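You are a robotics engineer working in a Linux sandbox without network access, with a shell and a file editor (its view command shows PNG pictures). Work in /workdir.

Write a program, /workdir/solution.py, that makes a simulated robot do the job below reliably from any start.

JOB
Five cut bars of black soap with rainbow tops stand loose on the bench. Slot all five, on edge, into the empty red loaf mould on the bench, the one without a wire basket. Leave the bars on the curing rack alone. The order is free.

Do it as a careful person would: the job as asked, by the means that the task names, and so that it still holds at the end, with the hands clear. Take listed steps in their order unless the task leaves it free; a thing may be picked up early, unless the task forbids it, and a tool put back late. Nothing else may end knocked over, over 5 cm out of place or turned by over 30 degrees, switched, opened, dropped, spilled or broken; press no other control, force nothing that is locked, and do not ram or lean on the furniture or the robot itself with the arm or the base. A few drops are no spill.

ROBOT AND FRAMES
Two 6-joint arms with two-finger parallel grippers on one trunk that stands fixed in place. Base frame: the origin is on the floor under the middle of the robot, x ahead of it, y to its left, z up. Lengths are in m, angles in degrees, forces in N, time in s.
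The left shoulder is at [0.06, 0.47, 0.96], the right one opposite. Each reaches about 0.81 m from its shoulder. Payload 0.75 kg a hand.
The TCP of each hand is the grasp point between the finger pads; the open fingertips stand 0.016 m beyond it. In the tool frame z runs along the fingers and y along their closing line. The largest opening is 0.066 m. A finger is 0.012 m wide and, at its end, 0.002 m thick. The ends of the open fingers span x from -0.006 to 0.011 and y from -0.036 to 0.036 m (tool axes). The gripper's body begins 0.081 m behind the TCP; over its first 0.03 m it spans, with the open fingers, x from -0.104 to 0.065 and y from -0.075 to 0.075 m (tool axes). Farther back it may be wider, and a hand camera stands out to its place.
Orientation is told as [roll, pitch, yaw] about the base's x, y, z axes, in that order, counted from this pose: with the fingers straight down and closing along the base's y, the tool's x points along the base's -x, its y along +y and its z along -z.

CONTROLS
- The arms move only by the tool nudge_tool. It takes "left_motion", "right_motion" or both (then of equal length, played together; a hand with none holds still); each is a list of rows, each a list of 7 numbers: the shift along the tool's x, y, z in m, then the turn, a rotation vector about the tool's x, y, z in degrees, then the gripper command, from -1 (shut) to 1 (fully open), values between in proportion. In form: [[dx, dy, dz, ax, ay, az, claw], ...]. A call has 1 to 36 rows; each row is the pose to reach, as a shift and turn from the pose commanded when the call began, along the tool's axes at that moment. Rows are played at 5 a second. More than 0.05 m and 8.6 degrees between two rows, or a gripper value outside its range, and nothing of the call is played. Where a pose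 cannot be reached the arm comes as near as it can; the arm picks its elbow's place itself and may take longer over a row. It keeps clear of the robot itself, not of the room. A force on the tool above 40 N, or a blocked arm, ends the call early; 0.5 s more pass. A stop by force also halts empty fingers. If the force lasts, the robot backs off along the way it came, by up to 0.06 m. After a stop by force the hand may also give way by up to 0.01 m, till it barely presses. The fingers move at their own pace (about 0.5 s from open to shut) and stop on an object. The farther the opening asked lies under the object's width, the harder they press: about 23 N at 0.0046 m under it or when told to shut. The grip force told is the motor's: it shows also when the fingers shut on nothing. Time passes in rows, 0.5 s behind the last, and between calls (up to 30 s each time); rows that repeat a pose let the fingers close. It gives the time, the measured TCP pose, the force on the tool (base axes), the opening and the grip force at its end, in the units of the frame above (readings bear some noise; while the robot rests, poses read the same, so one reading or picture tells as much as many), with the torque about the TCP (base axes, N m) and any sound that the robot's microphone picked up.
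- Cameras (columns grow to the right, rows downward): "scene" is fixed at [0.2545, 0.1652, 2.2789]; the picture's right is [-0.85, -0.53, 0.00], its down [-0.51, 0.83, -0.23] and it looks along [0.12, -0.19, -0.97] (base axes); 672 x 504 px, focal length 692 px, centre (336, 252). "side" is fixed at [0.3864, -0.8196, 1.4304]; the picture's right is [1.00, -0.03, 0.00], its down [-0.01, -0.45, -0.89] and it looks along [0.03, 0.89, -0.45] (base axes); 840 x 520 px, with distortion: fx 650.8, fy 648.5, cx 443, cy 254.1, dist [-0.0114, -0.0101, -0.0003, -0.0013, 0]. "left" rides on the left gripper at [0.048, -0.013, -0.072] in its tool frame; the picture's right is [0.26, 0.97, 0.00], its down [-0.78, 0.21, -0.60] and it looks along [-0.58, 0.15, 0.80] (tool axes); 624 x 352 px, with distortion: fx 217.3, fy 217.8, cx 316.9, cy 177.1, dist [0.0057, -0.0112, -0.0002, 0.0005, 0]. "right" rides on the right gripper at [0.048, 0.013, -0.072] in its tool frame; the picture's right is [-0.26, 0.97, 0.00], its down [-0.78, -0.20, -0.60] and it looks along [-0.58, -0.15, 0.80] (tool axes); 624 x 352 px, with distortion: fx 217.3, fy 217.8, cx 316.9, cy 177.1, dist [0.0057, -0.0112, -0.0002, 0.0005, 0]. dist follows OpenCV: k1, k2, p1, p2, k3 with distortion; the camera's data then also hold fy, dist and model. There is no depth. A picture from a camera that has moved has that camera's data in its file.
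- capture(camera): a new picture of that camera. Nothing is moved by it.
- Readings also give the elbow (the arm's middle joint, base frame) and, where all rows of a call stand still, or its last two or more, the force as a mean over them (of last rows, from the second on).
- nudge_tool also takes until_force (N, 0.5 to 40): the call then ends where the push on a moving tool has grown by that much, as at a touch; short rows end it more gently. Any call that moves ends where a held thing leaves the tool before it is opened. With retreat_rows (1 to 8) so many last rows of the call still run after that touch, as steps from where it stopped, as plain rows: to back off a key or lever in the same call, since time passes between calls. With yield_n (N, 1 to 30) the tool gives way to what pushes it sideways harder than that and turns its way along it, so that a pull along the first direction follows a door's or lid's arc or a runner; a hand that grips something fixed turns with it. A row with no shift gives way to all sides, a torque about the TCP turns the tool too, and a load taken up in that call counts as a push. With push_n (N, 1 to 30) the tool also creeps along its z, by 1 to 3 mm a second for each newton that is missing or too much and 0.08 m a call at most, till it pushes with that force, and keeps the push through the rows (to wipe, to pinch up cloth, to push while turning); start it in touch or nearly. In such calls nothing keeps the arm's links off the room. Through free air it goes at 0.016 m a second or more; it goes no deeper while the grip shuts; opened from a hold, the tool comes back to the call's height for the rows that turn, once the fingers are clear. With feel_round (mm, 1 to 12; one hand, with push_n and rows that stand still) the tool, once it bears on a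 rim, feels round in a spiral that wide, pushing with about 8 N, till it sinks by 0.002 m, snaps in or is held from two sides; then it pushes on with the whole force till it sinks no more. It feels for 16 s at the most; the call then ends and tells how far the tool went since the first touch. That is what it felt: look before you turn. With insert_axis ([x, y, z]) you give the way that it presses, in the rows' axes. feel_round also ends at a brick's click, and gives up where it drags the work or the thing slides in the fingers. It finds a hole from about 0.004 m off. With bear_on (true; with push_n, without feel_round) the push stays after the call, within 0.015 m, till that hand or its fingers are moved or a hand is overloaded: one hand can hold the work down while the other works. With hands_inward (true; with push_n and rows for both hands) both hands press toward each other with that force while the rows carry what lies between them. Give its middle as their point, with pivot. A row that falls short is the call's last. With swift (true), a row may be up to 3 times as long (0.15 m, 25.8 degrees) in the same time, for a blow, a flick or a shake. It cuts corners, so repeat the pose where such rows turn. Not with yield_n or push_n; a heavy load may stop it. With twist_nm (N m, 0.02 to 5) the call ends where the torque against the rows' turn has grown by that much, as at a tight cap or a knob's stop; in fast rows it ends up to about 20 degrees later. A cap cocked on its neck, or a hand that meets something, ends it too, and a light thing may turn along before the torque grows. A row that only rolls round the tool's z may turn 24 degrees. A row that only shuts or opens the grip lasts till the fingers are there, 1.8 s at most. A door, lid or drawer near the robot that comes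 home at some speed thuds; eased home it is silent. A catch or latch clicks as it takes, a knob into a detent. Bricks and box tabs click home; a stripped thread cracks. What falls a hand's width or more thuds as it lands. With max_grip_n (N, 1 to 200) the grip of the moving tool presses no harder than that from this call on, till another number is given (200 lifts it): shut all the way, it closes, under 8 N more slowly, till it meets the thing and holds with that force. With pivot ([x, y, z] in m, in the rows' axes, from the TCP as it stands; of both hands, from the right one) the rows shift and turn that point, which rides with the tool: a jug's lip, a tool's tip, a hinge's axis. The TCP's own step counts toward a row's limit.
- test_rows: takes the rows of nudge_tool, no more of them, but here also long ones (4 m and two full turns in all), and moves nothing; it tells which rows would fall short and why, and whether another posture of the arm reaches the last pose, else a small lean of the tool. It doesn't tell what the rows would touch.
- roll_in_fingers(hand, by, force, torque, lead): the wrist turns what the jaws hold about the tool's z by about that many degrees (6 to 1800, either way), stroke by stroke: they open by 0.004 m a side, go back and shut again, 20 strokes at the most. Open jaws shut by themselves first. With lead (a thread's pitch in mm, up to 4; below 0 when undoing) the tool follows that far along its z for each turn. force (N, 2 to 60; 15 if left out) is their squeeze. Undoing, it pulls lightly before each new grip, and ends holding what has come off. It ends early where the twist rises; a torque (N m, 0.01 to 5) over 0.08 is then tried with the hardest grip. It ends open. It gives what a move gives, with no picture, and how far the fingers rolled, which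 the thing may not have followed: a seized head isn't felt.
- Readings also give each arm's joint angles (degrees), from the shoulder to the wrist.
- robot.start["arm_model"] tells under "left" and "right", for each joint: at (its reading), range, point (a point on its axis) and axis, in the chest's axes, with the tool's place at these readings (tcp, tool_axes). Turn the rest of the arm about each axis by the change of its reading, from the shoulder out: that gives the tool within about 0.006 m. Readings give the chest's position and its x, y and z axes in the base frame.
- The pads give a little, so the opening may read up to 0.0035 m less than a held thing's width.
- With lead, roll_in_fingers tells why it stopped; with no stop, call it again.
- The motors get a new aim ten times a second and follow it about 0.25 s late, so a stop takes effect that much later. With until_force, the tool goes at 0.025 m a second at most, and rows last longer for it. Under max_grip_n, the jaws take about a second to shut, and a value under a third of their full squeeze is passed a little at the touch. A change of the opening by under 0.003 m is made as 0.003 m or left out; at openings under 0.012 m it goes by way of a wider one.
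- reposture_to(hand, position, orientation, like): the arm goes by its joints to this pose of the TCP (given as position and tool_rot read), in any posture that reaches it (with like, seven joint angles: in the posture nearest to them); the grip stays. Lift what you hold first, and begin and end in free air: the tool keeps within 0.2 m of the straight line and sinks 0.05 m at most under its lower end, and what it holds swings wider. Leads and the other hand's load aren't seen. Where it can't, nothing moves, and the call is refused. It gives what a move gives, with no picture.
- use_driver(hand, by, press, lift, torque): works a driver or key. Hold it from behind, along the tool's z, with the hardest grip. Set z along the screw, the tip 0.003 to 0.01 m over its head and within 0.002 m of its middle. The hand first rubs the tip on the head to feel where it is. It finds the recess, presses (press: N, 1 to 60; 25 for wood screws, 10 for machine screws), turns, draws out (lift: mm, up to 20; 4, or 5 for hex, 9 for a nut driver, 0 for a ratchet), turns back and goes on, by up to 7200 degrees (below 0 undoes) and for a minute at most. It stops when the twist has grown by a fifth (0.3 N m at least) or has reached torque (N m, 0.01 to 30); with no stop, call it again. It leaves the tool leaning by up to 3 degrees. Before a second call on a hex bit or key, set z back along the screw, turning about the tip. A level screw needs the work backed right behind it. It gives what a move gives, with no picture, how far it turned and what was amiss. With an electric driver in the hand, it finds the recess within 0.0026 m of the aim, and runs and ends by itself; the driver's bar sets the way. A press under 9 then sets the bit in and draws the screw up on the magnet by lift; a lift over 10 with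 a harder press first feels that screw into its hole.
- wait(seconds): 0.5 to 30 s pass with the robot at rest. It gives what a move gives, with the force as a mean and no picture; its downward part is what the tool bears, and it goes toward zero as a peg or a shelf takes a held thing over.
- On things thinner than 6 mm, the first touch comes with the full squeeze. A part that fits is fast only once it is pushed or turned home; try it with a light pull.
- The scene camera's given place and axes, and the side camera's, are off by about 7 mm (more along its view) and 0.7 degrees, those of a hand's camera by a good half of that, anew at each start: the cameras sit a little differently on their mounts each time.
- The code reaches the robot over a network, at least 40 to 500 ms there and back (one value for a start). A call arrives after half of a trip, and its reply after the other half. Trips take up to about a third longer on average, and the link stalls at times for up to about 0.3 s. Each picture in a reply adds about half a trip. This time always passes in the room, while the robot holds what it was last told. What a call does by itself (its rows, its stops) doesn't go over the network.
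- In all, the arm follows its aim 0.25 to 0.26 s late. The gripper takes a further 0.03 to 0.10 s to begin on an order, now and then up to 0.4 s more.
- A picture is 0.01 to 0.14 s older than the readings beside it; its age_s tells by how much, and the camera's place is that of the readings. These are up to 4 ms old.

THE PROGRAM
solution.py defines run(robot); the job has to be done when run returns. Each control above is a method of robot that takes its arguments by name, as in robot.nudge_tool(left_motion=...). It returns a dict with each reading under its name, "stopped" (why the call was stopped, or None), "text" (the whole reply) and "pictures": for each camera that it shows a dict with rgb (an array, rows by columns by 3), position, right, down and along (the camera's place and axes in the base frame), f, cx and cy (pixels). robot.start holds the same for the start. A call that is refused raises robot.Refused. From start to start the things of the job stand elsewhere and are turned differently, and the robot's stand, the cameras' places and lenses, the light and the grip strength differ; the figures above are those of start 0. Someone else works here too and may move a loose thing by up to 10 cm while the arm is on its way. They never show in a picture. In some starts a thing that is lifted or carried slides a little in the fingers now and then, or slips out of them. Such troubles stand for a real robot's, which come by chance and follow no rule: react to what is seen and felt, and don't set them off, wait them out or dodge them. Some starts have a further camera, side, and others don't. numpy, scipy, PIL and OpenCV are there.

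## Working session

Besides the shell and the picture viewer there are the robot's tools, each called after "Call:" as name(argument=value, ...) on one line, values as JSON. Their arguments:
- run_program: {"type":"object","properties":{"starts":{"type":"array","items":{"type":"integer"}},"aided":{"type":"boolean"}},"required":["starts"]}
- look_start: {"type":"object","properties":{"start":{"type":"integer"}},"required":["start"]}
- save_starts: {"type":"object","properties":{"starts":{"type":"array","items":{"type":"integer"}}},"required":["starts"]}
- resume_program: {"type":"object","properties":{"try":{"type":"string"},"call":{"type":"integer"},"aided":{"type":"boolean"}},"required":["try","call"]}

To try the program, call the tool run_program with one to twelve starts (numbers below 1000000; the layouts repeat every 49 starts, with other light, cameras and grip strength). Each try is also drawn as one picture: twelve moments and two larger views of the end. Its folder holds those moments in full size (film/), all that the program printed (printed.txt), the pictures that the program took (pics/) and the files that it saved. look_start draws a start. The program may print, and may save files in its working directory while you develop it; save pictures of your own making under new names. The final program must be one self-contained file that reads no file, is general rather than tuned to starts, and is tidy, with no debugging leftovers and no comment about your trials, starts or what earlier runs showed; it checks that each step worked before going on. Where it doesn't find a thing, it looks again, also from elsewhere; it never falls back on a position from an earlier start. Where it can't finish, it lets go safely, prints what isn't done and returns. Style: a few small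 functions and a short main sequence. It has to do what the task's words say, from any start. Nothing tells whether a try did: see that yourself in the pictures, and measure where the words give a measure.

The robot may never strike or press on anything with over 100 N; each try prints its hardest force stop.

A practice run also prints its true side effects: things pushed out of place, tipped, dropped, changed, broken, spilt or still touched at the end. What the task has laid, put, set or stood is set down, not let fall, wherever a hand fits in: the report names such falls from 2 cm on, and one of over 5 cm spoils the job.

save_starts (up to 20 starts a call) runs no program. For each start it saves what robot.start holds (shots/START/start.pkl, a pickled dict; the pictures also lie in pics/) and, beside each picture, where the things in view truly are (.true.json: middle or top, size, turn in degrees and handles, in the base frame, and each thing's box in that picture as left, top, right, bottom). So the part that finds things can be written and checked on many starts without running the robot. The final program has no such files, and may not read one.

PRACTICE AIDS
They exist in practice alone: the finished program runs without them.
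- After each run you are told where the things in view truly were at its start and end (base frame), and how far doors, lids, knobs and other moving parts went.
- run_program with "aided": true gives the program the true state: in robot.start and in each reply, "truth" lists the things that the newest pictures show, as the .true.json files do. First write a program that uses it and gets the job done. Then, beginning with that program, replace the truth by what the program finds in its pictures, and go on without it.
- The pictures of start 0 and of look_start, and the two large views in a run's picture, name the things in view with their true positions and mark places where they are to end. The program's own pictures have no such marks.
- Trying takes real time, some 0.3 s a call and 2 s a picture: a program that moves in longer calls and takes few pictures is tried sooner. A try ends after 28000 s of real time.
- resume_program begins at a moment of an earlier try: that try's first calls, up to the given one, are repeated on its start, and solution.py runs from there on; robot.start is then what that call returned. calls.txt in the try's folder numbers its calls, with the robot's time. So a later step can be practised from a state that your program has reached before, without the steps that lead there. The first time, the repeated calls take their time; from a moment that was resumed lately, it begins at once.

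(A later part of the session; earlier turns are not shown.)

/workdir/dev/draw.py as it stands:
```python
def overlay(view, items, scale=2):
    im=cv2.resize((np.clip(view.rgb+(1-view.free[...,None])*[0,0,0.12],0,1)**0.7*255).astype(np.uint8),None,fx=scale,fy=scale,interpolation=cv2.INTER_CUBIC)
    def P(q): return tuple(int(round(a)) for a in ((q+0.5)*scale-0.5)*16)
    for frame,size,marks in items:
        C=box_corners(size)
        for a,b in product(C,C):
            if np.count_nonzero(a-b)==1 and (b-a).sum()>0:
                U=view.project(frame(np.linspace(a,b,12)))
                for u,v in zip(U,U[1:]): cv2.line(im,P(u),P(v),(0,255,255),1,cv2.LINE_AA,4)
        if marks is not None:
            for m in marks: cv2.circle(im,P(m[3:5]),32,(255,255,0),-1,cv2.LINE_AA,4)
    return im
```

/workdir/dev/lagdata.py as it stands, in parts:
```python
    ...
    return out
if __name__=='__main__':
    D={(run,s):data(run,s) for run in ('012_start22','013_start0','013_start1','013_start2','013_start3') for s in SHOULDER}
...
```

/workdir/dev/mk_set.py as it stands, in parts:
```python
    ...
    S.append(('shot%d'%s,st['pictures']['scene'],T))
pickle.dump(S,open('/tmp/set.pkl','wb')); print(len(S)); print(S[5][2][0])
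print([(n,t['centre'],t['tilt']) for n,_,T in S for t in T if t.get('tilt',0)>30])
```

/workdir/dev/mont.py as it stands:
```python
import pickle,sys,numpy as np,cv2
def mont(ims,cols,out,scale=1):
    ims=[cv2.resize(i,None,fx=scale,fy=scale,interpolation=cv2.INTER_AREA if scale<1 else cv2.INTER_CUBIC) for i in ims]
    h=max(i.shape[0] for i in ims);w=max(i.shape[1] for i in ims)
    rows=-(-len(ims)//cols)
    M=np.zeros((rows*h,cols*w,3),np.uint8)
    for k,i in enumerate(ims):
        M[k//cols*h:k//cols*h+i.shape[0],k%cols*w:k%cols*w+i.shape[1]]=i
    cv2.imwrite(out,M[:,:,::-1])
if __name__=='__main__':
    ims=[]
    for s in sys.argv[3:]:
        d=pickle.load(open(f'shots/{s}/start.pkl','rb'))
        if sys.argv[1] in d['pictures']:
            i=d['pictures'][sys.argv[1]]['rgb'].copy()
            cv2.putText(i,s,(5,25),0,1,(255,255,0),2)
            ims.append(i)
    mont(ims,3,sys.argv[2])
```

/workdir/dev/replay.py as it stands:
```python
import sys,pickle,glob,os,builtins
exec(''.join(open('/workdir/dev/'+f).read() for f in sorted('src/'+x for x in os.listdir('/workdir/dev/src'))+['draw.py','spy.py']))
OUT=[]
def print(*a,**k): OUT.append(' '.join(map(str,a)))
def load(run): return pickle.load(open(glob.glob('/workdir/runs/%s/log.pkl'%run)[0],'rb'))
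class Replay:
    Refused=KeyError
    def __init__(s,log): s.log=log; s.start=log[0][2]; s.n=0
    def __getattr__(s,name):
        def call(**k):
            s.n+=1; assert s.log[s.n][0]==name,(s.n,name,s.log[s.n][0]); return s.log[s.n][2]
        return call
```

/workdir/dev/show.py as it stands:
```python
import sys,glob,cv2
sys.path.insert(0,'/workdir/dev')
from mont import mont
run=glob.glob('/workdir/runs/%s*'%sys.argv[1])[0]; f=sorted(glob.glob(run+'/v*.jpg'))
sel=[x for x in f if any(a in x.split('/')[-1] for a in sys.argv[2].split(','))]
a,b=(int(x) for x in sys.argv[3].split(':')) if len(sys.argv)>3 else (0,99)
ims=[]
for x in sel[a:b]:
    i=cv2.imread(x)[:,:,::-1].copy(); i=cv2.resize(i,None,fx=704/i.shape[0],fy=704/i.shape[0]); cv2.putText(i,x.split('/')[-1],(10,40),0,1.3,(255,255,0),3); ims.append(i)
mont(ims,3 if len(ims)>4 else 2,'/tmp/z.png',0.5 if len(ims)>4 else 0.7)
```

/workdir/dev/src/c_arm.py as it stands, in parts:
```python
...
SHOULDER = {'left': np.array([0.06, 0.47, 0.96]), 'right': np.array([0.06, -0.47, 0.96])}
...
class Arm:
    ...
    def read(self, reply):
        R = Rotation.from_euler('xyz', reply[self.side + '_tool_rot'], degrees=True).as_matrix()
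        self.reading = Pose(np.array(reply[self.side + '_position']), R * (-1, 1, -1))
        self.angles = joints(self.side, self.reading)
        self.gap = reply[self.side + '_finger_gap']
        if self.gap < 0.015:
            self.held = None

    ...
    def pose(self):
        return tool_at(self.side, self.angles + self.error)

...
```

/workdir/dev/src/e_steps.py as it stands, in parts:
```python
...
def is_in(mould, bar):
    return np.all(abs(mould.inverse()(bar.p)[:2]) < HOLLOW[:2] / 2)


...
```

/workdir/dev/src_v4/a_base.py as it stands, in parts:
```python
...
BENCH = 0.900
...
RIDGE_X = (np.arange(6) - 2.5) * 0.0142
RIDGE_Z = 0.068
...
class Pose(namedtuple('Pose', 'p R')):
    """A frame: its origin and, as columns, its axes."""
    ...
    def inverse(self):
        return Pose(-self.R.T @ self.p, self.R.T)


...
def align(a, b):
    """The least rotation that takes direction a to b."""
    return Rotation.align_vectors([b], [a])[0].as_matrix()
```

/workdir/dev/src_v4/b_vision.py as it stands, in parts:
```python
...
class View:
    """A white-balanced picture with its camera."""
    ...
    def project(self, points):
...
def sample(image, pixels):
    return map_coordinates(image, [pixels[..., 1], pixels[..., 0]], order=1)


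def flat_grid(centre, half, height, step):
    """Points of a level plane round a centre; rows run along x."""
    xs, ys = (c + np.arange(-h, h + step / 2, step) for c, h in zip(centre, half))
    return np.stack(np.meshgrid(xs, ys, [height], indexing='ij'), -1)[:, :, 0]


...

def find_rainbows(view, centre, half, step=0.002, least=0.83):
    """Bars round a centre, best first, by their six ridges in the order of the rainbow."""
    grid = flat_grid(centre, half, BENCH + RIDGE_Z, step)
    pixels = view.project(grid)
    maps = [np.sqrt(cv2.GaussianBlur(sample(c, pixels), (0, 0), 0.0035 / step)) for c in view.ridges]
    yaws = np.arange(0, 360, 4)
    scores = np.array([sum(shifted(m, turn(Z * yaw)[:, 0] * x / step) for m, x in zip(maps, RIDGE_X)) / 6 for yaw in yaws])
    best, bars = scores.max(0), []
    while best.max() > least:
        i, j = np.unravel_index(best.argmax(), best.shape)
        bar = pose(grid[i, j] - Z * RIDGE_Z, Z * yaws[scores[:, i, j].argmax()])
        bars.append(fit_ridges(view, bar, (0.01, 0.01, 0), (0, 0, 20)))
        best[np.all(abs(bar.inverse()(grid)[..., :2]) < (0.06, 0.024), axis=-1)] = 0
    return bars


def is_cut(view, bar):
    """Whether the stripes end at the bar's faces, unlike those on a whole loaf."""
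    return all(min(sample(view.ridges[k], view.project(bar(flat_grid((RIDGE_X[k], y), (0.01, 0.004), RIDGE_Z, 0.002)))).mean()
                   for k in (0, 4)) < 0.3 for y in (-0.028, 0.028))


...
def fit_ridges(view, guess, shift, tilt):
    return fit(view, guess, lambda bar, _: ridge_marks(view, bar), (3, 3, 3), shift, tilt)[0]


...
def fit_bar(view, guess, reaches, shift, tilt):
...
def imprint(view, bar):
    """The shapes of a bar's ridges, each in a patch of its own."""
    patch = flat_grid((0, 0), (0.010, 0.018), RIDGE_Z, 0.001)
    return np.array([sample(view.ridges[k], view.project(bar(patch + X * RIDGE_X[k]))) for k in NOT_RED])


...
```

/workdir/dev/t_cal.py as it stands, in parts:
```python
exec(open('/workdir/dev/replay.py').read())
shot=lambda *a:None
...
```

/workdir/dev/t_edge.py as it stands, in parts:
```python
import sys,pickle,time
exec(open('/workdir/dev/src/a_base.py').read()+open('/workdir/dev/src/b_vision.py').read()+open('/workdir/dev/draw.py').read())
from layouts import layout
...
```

```bash
cd /workdir/dev; cat > t_scene.py <<'EOF'
exec(open('/workdir/dev/replay.py').read())
from multiprocessing import Pool
S=pickle.load(open('/tmp/set.pkl','rb'))
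def one(item):
    name,pic,T=item; view=View(pic); o=[]
    B=[t for t in T if t['name'].startswith('bar')]; M=[t for t in T if t['name'].startswith('empty')]
    mould=pose((*M[0]['centre'][:2],BENCH),Z*M[0]['yaw']) if M else None
    found=find_rainbows(view,(0.42,0),(0.33,0.6),least=0.6)
    for bar,score in zip(found,SCORES):
        d=[np.linalg.norm(bar.p[:2]-t['centre'][:2]) for t in B]; k=int(np.argmin(d)) if d else None
        kind='false' if k is None or d[k]>0.04 else 'flat' if B[k]['tilt']>30 or B[k]['centre'][2]>0.96 else 'in' if mould and is_in(mould,pose(B[k]['centre'])) else 'loose'
        o.append((name,kind,round(float(score),2),cut(view,bar),np.round(bar.p[:2],3).tolist()))
    for t in B:
        if t['tilt']<30 and 0.92<t['centre'][2]<0.96 and not any(np.linalg.norm(b.p[:2]-t['centre'][:2])<0.04 for b in found): o.append((name,'missed',0,0,t['centre']))
    return o
def cut(view,bar): return round(float(max(min(sample(view.ridges[k], view.project(bar(flat_grid((RIDGE_X[k], y), (0.01, 0.004), RIDGE_Z, 0.002)))).mean() for k in (0, 4)) for y in (-0.028, 0.028))),2)
import inspect
src=open('/workdir/dev/src/b_vision.py').read(); src=src[src.index('def find_rainbows'):src.index('def is_cut')].replace("    while best.max() > least:\n","    SCORES.clear()\n    while best.max() > least:\n        SCORES.append(best.max())\n"); SCORES=[]; exec(src)
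if __name__=='__main__':
    R=sum(Pool(2).map(one,[s for s in S if not s[0].startswith(('013','014','015','016'))]),[]); pickle.dump(R,open('/tmp/R.pkl','wb'))
    for kind in ('loose','in','flat','false','missed'):
        r=[x for x in R if x[1]==kind and not (kind in('loose','missed') and x[0].startswith('shot'))]
        builtins.print(kind,len(r),'score',np.percentile([x[2] for x in r],[0,2,10,50,90,100]) if r else '','cut',np.percentile([x[3] for x in r],[0,50,98,100]) if r else '')
        r.sort(key=lambda x:x[2]*(-1 if kind=='false' else 1))
        for x in r[:7]: builtins.print('    ',*x)
EOF
time python3 t_scene.py
```

```text
loose 817 score [0.6  0.63 0.93 0.96 0.97 0.97] cut [0.   0.   0.58 0.63]
     031_start6:108 loose 0.6 0.09 [0.505, 0.049]
     032_start43:7 loose 0.6 0.0 [0.322, 0.3]
     032_start44:228 loose 0.6 0.0 [0.443, -0.002]
     032_start44:271 loose 0.6 0.0 [0.446, -0.004]
     031_start7:6 loose 0.61 0.0 [0.342, 0.378]
     032_start10:7 loose 0.61 0.01 [0.347, -0.222]
     032_start44:254 loose 0.61 0.0 [0.446, -0.004]
in 2 score [0.68   0.6844 0.702  0.79   0.878  0.9   ] cut [0. 0. 0. 0.]
     032_start38:257 in 0.68 0.0 [0.281, 0.091]
     032_start38:233 in 0.9 0.0 [0.285, 0.093]
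flat 4 score [0.68   0.6818 0.689  0.725  0.782  0.8   ] cut [0. 0. 0. 0.]
     017_start3:13 flat 0.68 0.0 [0.378, 0.228]
     032_start38:63 flat 0.71 0.0 [0.552, 0.049]
     032_start38:233 flat 0.74 0.0 [0.396, 0.023]
     017_start3:13 flat 0.8 0.0 [0.349, 0.218]
false 147 score [0.6  0.61 0.65 0.77 0.79 0.83] cut [0.     0.3    0.5732 0.67  ]
     shot32 false 0.83 0.67 [0.714, 0.021]
     033_start32:6 false 0.82 0.37 [0.715, 0.015]
     shot36 false 0.82 0.29 [0.721, 0.123]
     shot53 false 0.82 0.38 [0.709, -0.032]
     033_start32:6 false 0.81 0.19 [0.708, 0.055]
     shot26 false 0.81 0.44 [0.717, -0.034]
     shot26 false 0.8 0.22 [0.702, 0.041]
missed 2 score [0. 0. 0. 0. 0. 0.] cut [0. 0. 0. 0.]
     032_start38:233 missed 0 0 [0.327, 0.114, 0.942]
     032_start38:257 missed 0 0 [0.327, 0.114, 0.942]
real	1m46.587s
user	3m20.505s
sys	0m7.647s
```

```bash
cd /workdir/dev; python3 - <<'EOF'
import pickle,numpy as np
R=pickle.load(open('/tmp/R.pkl','rb')); S={s[0]:s for s in pickle.load(open('/tmp/set.pkl','rb'))}
seen=set(); out=[]
for name,kind,score,cut,p in R:
    if kind in('loose','in'):
        B=[t for t in S[name][2] if t['name'].startswith('bar')]; t=min(B,key=lambda t:np.linalg.norm(np.array(p)-t['centre'][:2]))
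        key=(name,tuple(t['centre'])); kind='dup' if key in seen else 'in' if t['centre'][2]>0.939 else 'loose'; seen.add(key)
    out.append((name,kind,score,cut,p))
for kind in('loose','in','dup'):
    r=[x for x in out if x[1]==kind and not x[0].startswith('shot')]
    print(kind,len(r),np.percentile([x[2] for x in r],[0,2,10,50,100]),np.percentile([x[3] for x in r],[0,50,90,98,100]))
    if kind!='dup':
        for x in sorted(r,key=lambda x:x[2])[:6]+[x for x in r if x[3]>0.15 and kind=='loose'][:12:2]: print('   ',*x)
print('false x', sorted(x[4][0] for x in out if x[1]=='false')[:12])
print([x for x in out if x[1]=='false' and x[4][0]<0.66])
EOF
```

```text
loose 443 [0.77   0.9384 0.95   0.96   0.97  ] [0.   0.   0.   0.32 0.35]
    032_start38:63 loose 0.77 0.0 [0.495, 0.23]
    032_start44:52 loose 0.93 0.0 [0.569, -0.204]
    032_start44:74 loose 0.93 0.0 [0.569, -0.204]
    032_start44:90 loose 0.93 0.0 [0.569, -0.204]
    032_start44:96 loose 0.93 0.0 [0.569, -0.204]
    032_start44:106 loose 0.93 0.0 [0.569, -0.204]
    032_start10:7 loose 0.96 0.23 [0.342, -0.227]
    032_start38:63 loose 0.97 0.35 [0.334, -0.32]
    032_start38:112 loose 0.97 0.34 [0.334, -0.32]
    032_start38:156 loose 0.97 0.32 [0.334, -0.319]
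    032_start38:204 loose 0.97 0.3 [0.334, -0.319]
    032_start38:257 loose 0.97 0.32 [0.334, -0.319]
in 344 [0.68 0.9  0.93 0.95 0.97] [0.   0.   0.57 0.59 0.63]
    032_start38:257 in 0.68 0.0 [0.281, 0.091]
    032_start38:233 in 0.9 0.0 [0.285, 0.093]
    032_start44:132 in 0.9 0.0 [0.541, -0.006]
    032_start44:138 in 0.9 0.0 [0.541, -0.006]
    032_start44:144 in 0.9 0.0 [0.541, -0.006]
    032_start44:155 in 0.9 0.0 [0.541, -0.006]
dup 32 [0.6   0.6   0.601 0.625 0.73 ] [0.     0.     0.01   0.0528 0.09  ]
false x [0.229, 0.321, 0.327, 0.444, 0.678, 0.683, 0.684, 0.687, 0.687, 0.69, 0.69, 0.692]
[('031_start8:264', 'false', 0.61, 0.0, [0.321, -0.116]), ('031_start8:366', 'false', 0.64, 0.0, [0.327, -0.091]), ('shot2', 'false', 0.65, 0.0, [0.444, -0.307]), ('shot2', 'false', 0.61, 0.0, [0.229, -0.23])]
```

```bash
cd /workdir/dev; grep -n -A22 "PLAN" ../runs/032_start43/dbg.txt | sed -n '9,45p' | cut -c1-170; python3 show.py 032_start43 take,high,low,fail 1:7
```

```text
20: PLAN left bar [0.411 0.292] grip [-12.5 0.0 60.0 | 0.0 32.0 0.0] gap 0.055 slot (0.077, 10) direct
21-   hover [0.1 4.3 2.4 | 0.0 0.0 0.1] 59
22-   near [0.1 -0.1 0.4 | 0.0 0.0 0.2] 22 tool [1.0 -0.4 -1.0 | 0.1 0.0 -0.2]
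23-   down [ 0.4 -1.   0.4]
24-   take [-0.2 0.9 0.3 | -0.0 -0.2 -0.0] gap 0.0255 y 0.9
25-      track [-0.   1.  -4.7] 0.16 gap 0.0255
26-   high [0.0 -0.1 1.5 | 0.2 0.0 0.2] 46/42
27-      track [ 0.  -0.6  1.8] 0.18 gap 0.0255
28-   low [-0.9 -0.2 0.1 | 0.0 -0.1 0.4] 49/39
29-     pre  est [-2.9 -17.1 98.1 | 0.3 10.5 1.8] true along 72 across 1 z 95 tilt 22 yaw -1 M [0.481, 0.096, 0.947] 10.0
30-      track [-4.5 -5.8 16.2] 0.17 gap 0.0258
31-   miss [-11.1 -2.6 7.8 | -0.6 17.2 0.3]
32-     FAIL est [-11.1 -12.8 65.9 | -0.6 17.2 0.3] true along 73 across 1 z 66 tilt 23 yaw -3 M [0.481, 0.094, 0.945] 10.0
33-SURVEY call 66 score 0.70 loose 4 in 0 offset [1. 5. 0.]
34-      track [-3.6 -5.8 14.7] 0.18 gap 0.0255
35-   high [0.5 -0.5 1.3 | 0.2 -0.3 0.4] 67/33
36-   COSTLY
37-SURVEY call 72 score 0.70 loose 4 in 0 offset [1. 5. 0.]
38-      track [-1.  -1.1  8.6] 0.17 gap 0.0255
39-   high [-0.1 -0.2 -0.0 | 0.1 0.0 0.5] 51/17
40-   COSTLY
41-SURVEY call 78 score 0.70 loose 4 in 0 offset [1. 5. 0.]
42-   ASIDE [310.9 200.0 900.0 | 0.0 0.0 0.0]
--
44: PLAN right bar [ 0.437 -0.056] grip [-9.0 0.0 60.0 | 0.0 25.0 0.0] gap 0.055 slot (0.077, 10) RELAY
45-   hover [-0.3 -5.5 3.1 | 0.0 0.0 -0.4] 75
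46-   near [-0.6 -0.2 0.8 | 0.0 0.0 -0.2] 76 tool [-2.5 -0.7 0.0 | 0.2 -0.2 -0.0]
47-   down [ 2.1 -1.8  0.4]
48-   take [-2.4 -0.4 0.4 | 0.2 0.2 0.4] gap 0.0255 y -0.7
49-   ASIDE [310.9 -75.0 900.0 | 0.0 0.0 140.0]
50-SURVEY call 108 score 0.69 loose 5 in 0 offset [1. 5. 0.]
51: PLAN left bar [ 0.309 -0.083] grip [-12.5 0.0 60.0 | 0.0 32.0 0.0] gap 0.055 slot (0.077, 10) direct
52-   hover [3.5 -1.5 0.4 | 0.0 0.0 0.2] 18
53-   near [-0.0 -0.2 0.1 | 0.0 0.0 -0.3] 17 tool [2.3 -0.8 -2.2 | -0.2 0.3 0.3]
54-   down [-0.7 -0.3  0.3]
55-   take [0.3 0.5 -0.1 | -0.0 -0.1 -0.0] gap 0.0255 y 0.5
56-      track [-0.3 -0.   0.9] 0.06 gap 0.0255
```

View /tmp/z.png

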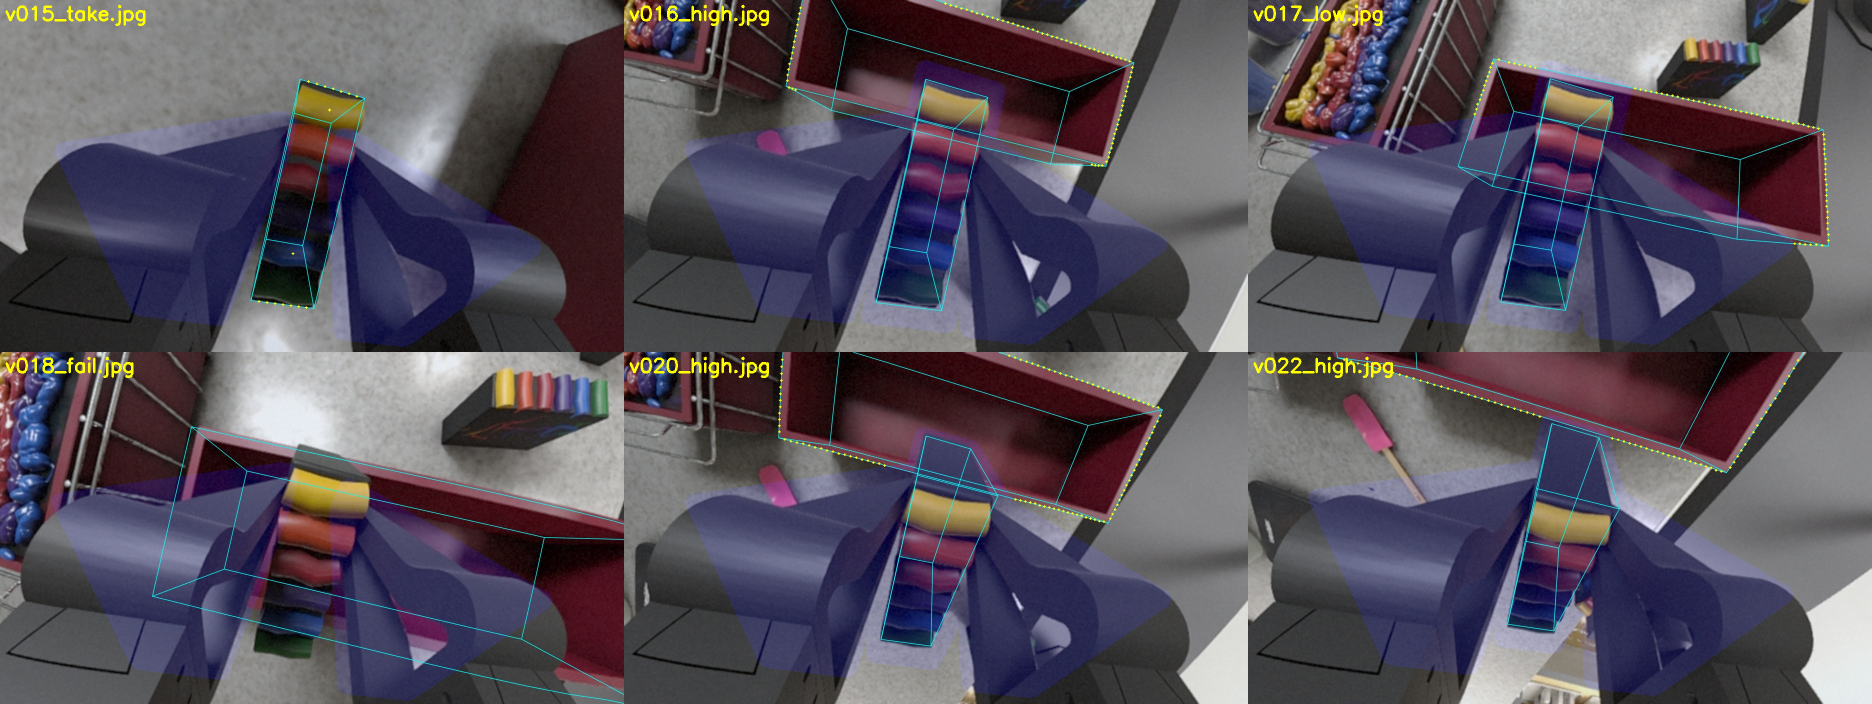

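```bash
cd /workdir/dev; cat > mk_trk.py <<'EOF'
import re
exec(open('/workdir/dev/replay.py').read())
D=[]
for d in sorted(glob.glob('/workdir/runs/0[123]*/')):
    if not (os.path.exists(d+'log.pkl') and os.path.exists(d+'dbg.txt')) or d.split('/')[-2][:3]<'013': continue
    L=pickle.load(open(d+'log.pkl','rb')); ref={}; gap={}; read={}
    for n,(name,k,r) in enumerate(L):
        for s in SHOULDER:
            if s+'_finger_gap' in r:
                gap[s]=r[s+'_finger_gap']; R=Rotation.from_euler('xyz',r[s+'_tool_rot'],degrees=True).as_matrix(); read[s]=Pose(np.array(r[s+'_position']),R*(-1,1,-1))
                if not 0.021<gap[s]<0.029: ref.pop(s,None)
        if name=='capture' and k['camera'] in SHOULDER and 0.021<gap[k['camera']]<0.029 and 'truth' in r:
            s=k['camera']; B=[t for t in r['truth'] if t['name'].startswith('bar of')]
            if not B: continue
            t=min(B,key=lambda t:np.linalg.norm(t['centre']-read[s].p+Z*0.025))
            if s not in ref:
                if t['tilt']>3 or t['centre'][2]>0.939: continue
                view=View(r['pictures'][s]); best=None
                for half in (0,180):
                    bar=pose((*t['centre'][:2],BENCH),Z*(t['yaw']+half)); held=read[s].inverse()@bar
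                    held=Pose(np.zeros(3),align(held.R[:,1],Y*np.sign(held.R[1,1])))@held; held=held+-Y*held.p[1]
                    bar=read[s]@held; sc=imprint(view,bar).sum()
                    if best is None or sc>best[0]: best=(sc,bar)
                bar=fit_ridges(view,best[1],0.01,1); bar=fit_bar(view,bar,(8,5,3,2),0.003,0.3)[0]
                ref[s]=dict(name='%s:%d'%(d.split('/')[-2],n),pic=r['pictures'][s],tool=tuple(read[s]),held=tuple(read[s].inverse()@bar),later=[],true=t); D.append(ref[s])
            else: ref[s]['later'].append((r['pictures'][s],tuple(read[s]),t))
pickle.dump(D,open('/tmp/trk.pkl','wb')); builtins.print(len(D),sum(len(x['later']) for x in D))
from collections import Counter; builtins.print(Counter(x['name'].split(':')[0] for x in D))
EOF
python3 mk_trk.py
```

```text
113 481
Counter({'013_start1': 13, '031_start9': 10, '032_start43': 10, '031_start8': 9, '032_start44': 9, '032_start9': 9, '013_start0': 6, '031_start4': 6, '032_start38': 6, '013_start2': 5, '013_start3': 5, '031_start5': 5, '031_start6': 5, '031_start7': 5, '032_start10': 5, '032_start8': 5})
```

```bash
cd /workdir/dev; cat > t_trk.py <<'EOF'
exec(open('/workdir/dev/replay.py').read())
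from multiprocessing import Pool
D=pickle.load(open('/tmp/trk.pkl','rb'))
def chroma(view,eps,blur):
    L=np.log(cv2.GaussianBlur(view.rgb,(0,0),blur)+eps); return L
def make(eps,lum,hy,sm,comp):
    def f(view,bar):
        if not hasattr(view,'L%s'%eps): setattr(view,'L%s'%eps,chroma(view,eps,1.0))
        L=getattr(view,'L%s'%eps); px=view.project(bar(flat_grid((0,0),(0.046,hy),RIDGE_Z,0.001)))
        P=np.stack([sample(L[...,c],px) for c in range(3)],-1); P=P-(1-lum)*P.mean(-1,keepdims=True)
        P=cv2.GaussianBlur(P,(0,0),sigmaX=1.5,sigmaY=sm); G=np.diff(P,axis=0)
        if comp: G=G/np.sqrt(cv2.GaussianBlur((G**2).sum(-1),(0,0),4)+comp**2)[...,None]
        return G/np.linalg.norm(G)*30
    return f
METHODS={'old':imprint,'chr':make(.04,0,.009,1,0),'lum.3':make(.04,.3,.009,1,0),'lum1':make(.04,1,.009,1,0),'chr/n':make(.04,0,.009,1,.03),'lum.3/n':make(.04,.3,.009,1,.03),'lum.3/n.02':make(.02,.3,.009,1,.03),'lum.3/n/w':make(.04,.3,.016,1,.03)}
def one(d):
    v0=View(d['pic']); held=Pose(*d['held']); out=[]
    refs={m:f(v0,Pose(*d['tool'])@held) for m,f in METHODS.items()}
    for k,(pic,tool,t) in enumerate(d['later'][:2]):
        v=View(pic); tool=Pose(*tool); r={}
        for m,f in METHODS.items():
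            def mis(x):
                now=f(v,tool@pose((x[0]/1e3,0,x[1]/1e3),Y*x[2])@held); return ((now-refs[m])**2).sum()/((now**2).sum()+(refs[m]**2).sum()+1)
            b=minimize(mis,np.zeros(3),method='Nelder-Mead',options=dict(initial_simplex=2*np.eye(4,3),xatol=0.05,fatol=1e-4)); r[m]=np.r_[b.x,b.fun,mis(np.zeros(3))]
        out.append((d['name'],k,r))
    return out
if __name__=='__main__':
    R=sum(Pool(2).map(one,[d for d in D if not d['name'].startswith('013')]),[]); pickle.dump(R,open('/tmp/Rt.pkl','wb'))
    for m in METHODS:
        A=np.array([r[m] for n,k,r in R]); builtins.print('%-11s'%m,len(A),'median',np.round(np.median(A,0),2),'abs50',np.round(np.percentile(abs(A[:,:3]),50,0),1),'abs90',np.round(np.percentile(abs(A[:,:4]),90,0),2),'max',np.round(abs(A[:,:4]).max(0),2))
EOF
time python3 t_trk.py
```

```text
old         151 median [0.01 0.16 0.26 0.07 0.09] abs50 [0.3 0.4 0.8] abs90 [1.2  1.51 2.96 0.13] max [3.71 4.71 9.61 0.18]
chr         151 median [-0.12  0.26 -0.08  0.11  0.16] abs50 [0.3 0.4 0.8] abs90 [1.   1.18 1.85 0.22] max [ 3.13  2.15 10.83  0.3 ]
lum.3       151 median [-0.06  0.17  0.12  0.15  0.21] abs50 [0.3 0.4 0.6] abs90 [1.04 1.22 2.14 0.27] max [ 2.93  2.23 11.45  0.36]
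lum1        151 median [ 0.22 -0.16  0.9   0.23  0.29] abs50 [0.5 0.9 1.2] abs90 [1.63 2.27 4.16 0.4 ] max [5.18 4.33 7.34 0.54]
chr/n       151 median [-0.11  0.23 -0.02  0.12  0.17] abs50 [0.3 0.4 0.6] abs90 [0.97 1.05 1.77 0.2 ] max [ 3.29  2.3  10.4   0.29]
lum.3/n     151 median [-0.07  0.12  0.07  0.17  0.22] abs50 [0.3 0.4 0.6] abs90 [0.99 1.2  1.8  0.28] max [ 3.15  2.35 11.21  0.35]
lum.3/n.02  151 median [-0.09  0.16  0.02  0.17  0.22] abs50 [0.3 0.4 0.6] abs90 [1.05 1.26 1.81 0.28] max [ 3.22  2.48 11.07  0.35]
lum.3/n/w   151 median [-0.15  0.2  -0.03  0.19  0.24] abs50 [0.3 0.4 0.6] abs90 [0.98 1.2  1.7  0.29] max [ 3.22  2.18 11.32  0.36]
real	0m40.605s
user	1m18.588s
sys	0m0.935s
```

```bash
cd /workdir/dev; python3 - <<'EOF'
import pickle,numpy as np
np.set_printoptions(suppress=True,linewidth=200)
R=pickle.load(open('/tmp/Rt.pkl','rb'))
for n,k,r in R:
    if max(abs(r[m][2]) for m in('old','chr/n'))>2.6: print(n,k,np.round(r['old'],2),np.round(r['chr/n'],2),np.round(r['lum.3/n/w'][:3],1))
EOF
```

```text
031_start5:37 0 [ 0.68  4.71 -6.56  0.1   0.23] [ 1.   -0.27  2.19  0.13  0.26] [ 1.  -0.   0.4]
031_start5:37 1 [ 2.17  2.61 -8.15  0.11  0.24] [1.47 0.1  1.67 0.11 0.43] [1.3 0.6 0.6]
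031_start7:111 0 [-1.68  1.62  4.34  0.15  0.22] [-1.31  1.28  4.1   0.09  0.29] [-1.4  1.4  4.3]
031_start7:111 1 [-2.34  1.65  4.    0.08  0.16] [-1.84  1.18  4.29  0.08  0.4 ] [-2.   1.5  4.1]
031_start7:138 0 [-0.46 -1.82  6.13  0.12  0.15] [-1.07  0.37  3.21  0.12  0.25] [-0.9 -0.1  3.5]
031_start7:138 1 [-0.3  -1.23  5.14  0.09  0.12] [-0.68 -0.    4.04  0.12  0.23] [-0.5 -0.4  4.4]
031_start7:191 0 [-2.35  1.39  2.12  0.06  0.15] [-2.55  1.24  3.32  0.19  0.59] [-2.6  1.4  3.4]
031_start7:191 1 [-1.86  1.33  1.53  0.04  0.1 ] [-1.97  1.05  3.14  0.19  0.49] [-2.1  1.4  2.9]
032_start38:138 1 [-0.05 -0.25  2.9   0.08  0.1 ] [-0.2   0.3  -0.02  0.15  0.15] [-0.2  0.2  0.5]
032_start43:51 0 [-0.05  0.79 -5.4   0.16  0.18] [-0.34 -0.   -1.1   0.14  0.15] [-0.3  0.  -1.4]
032_start43:51 1 [-0.44  1.01 -5.85  0.18  0.19] [-0.43  0.21 -1.12  0.16  0.17] [-0.4  0.2 -1.6]
032_start43:148 0 [-0.84  3.62 -4.03  0.15  0.21] [-0.3   0.85  1.77  0.18  0.26] [-0.5  1.4  0.8]
032_start43:222 1 [-2.38  1.6   9.    0.11  0.26] [-2.61  1.9   8.55  0.09  0.66] [-2.4  1.5  8.7]
032_start43:262 0 [-0.22  1.52  4.09  0.07  0.1 ] [-1.03  2.3   3.36  0.23  0.49] [-1.3  2.2  2.3]
032_start43:262 1 [-0.51  1.04  3.73  0.06  0.11] [-0.72  1.84  4.08  0.16  0.41] [-1.   1.7  2.6]
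032_start43:310 0 [-3.71  2.33  8.53  0.05  0.27] [-3.29  1.47  9.85  0.13  0.9 ] [-3.2  1.2 10.3]
032_start43:310 1 [-2.97  1.85  9.61  0.03  0.25] [-2.59  1.25 10.4   0.14  0.84] [-2.3  0.6 11.3]
032_start44:116 0 [-0.5  -3.07  2.68  0.12  0.18] [-0.25  1.03 -1.78  0.27  0.29] [-0.6  0.6 -0.4]
032_start44:116 1 [-1.34 -3.04  4.62  0.08  0.13] [-0.3  -0.08 -1.04  0.17  0.25] [-0.6 -0.5  0.1]
032_start9:118 0 [-1.26  2.08 -2.96  0.13  0.15] [-0.89  0.62  0.22  0.12  0.16] [-1.1  1.  -0.1]
```

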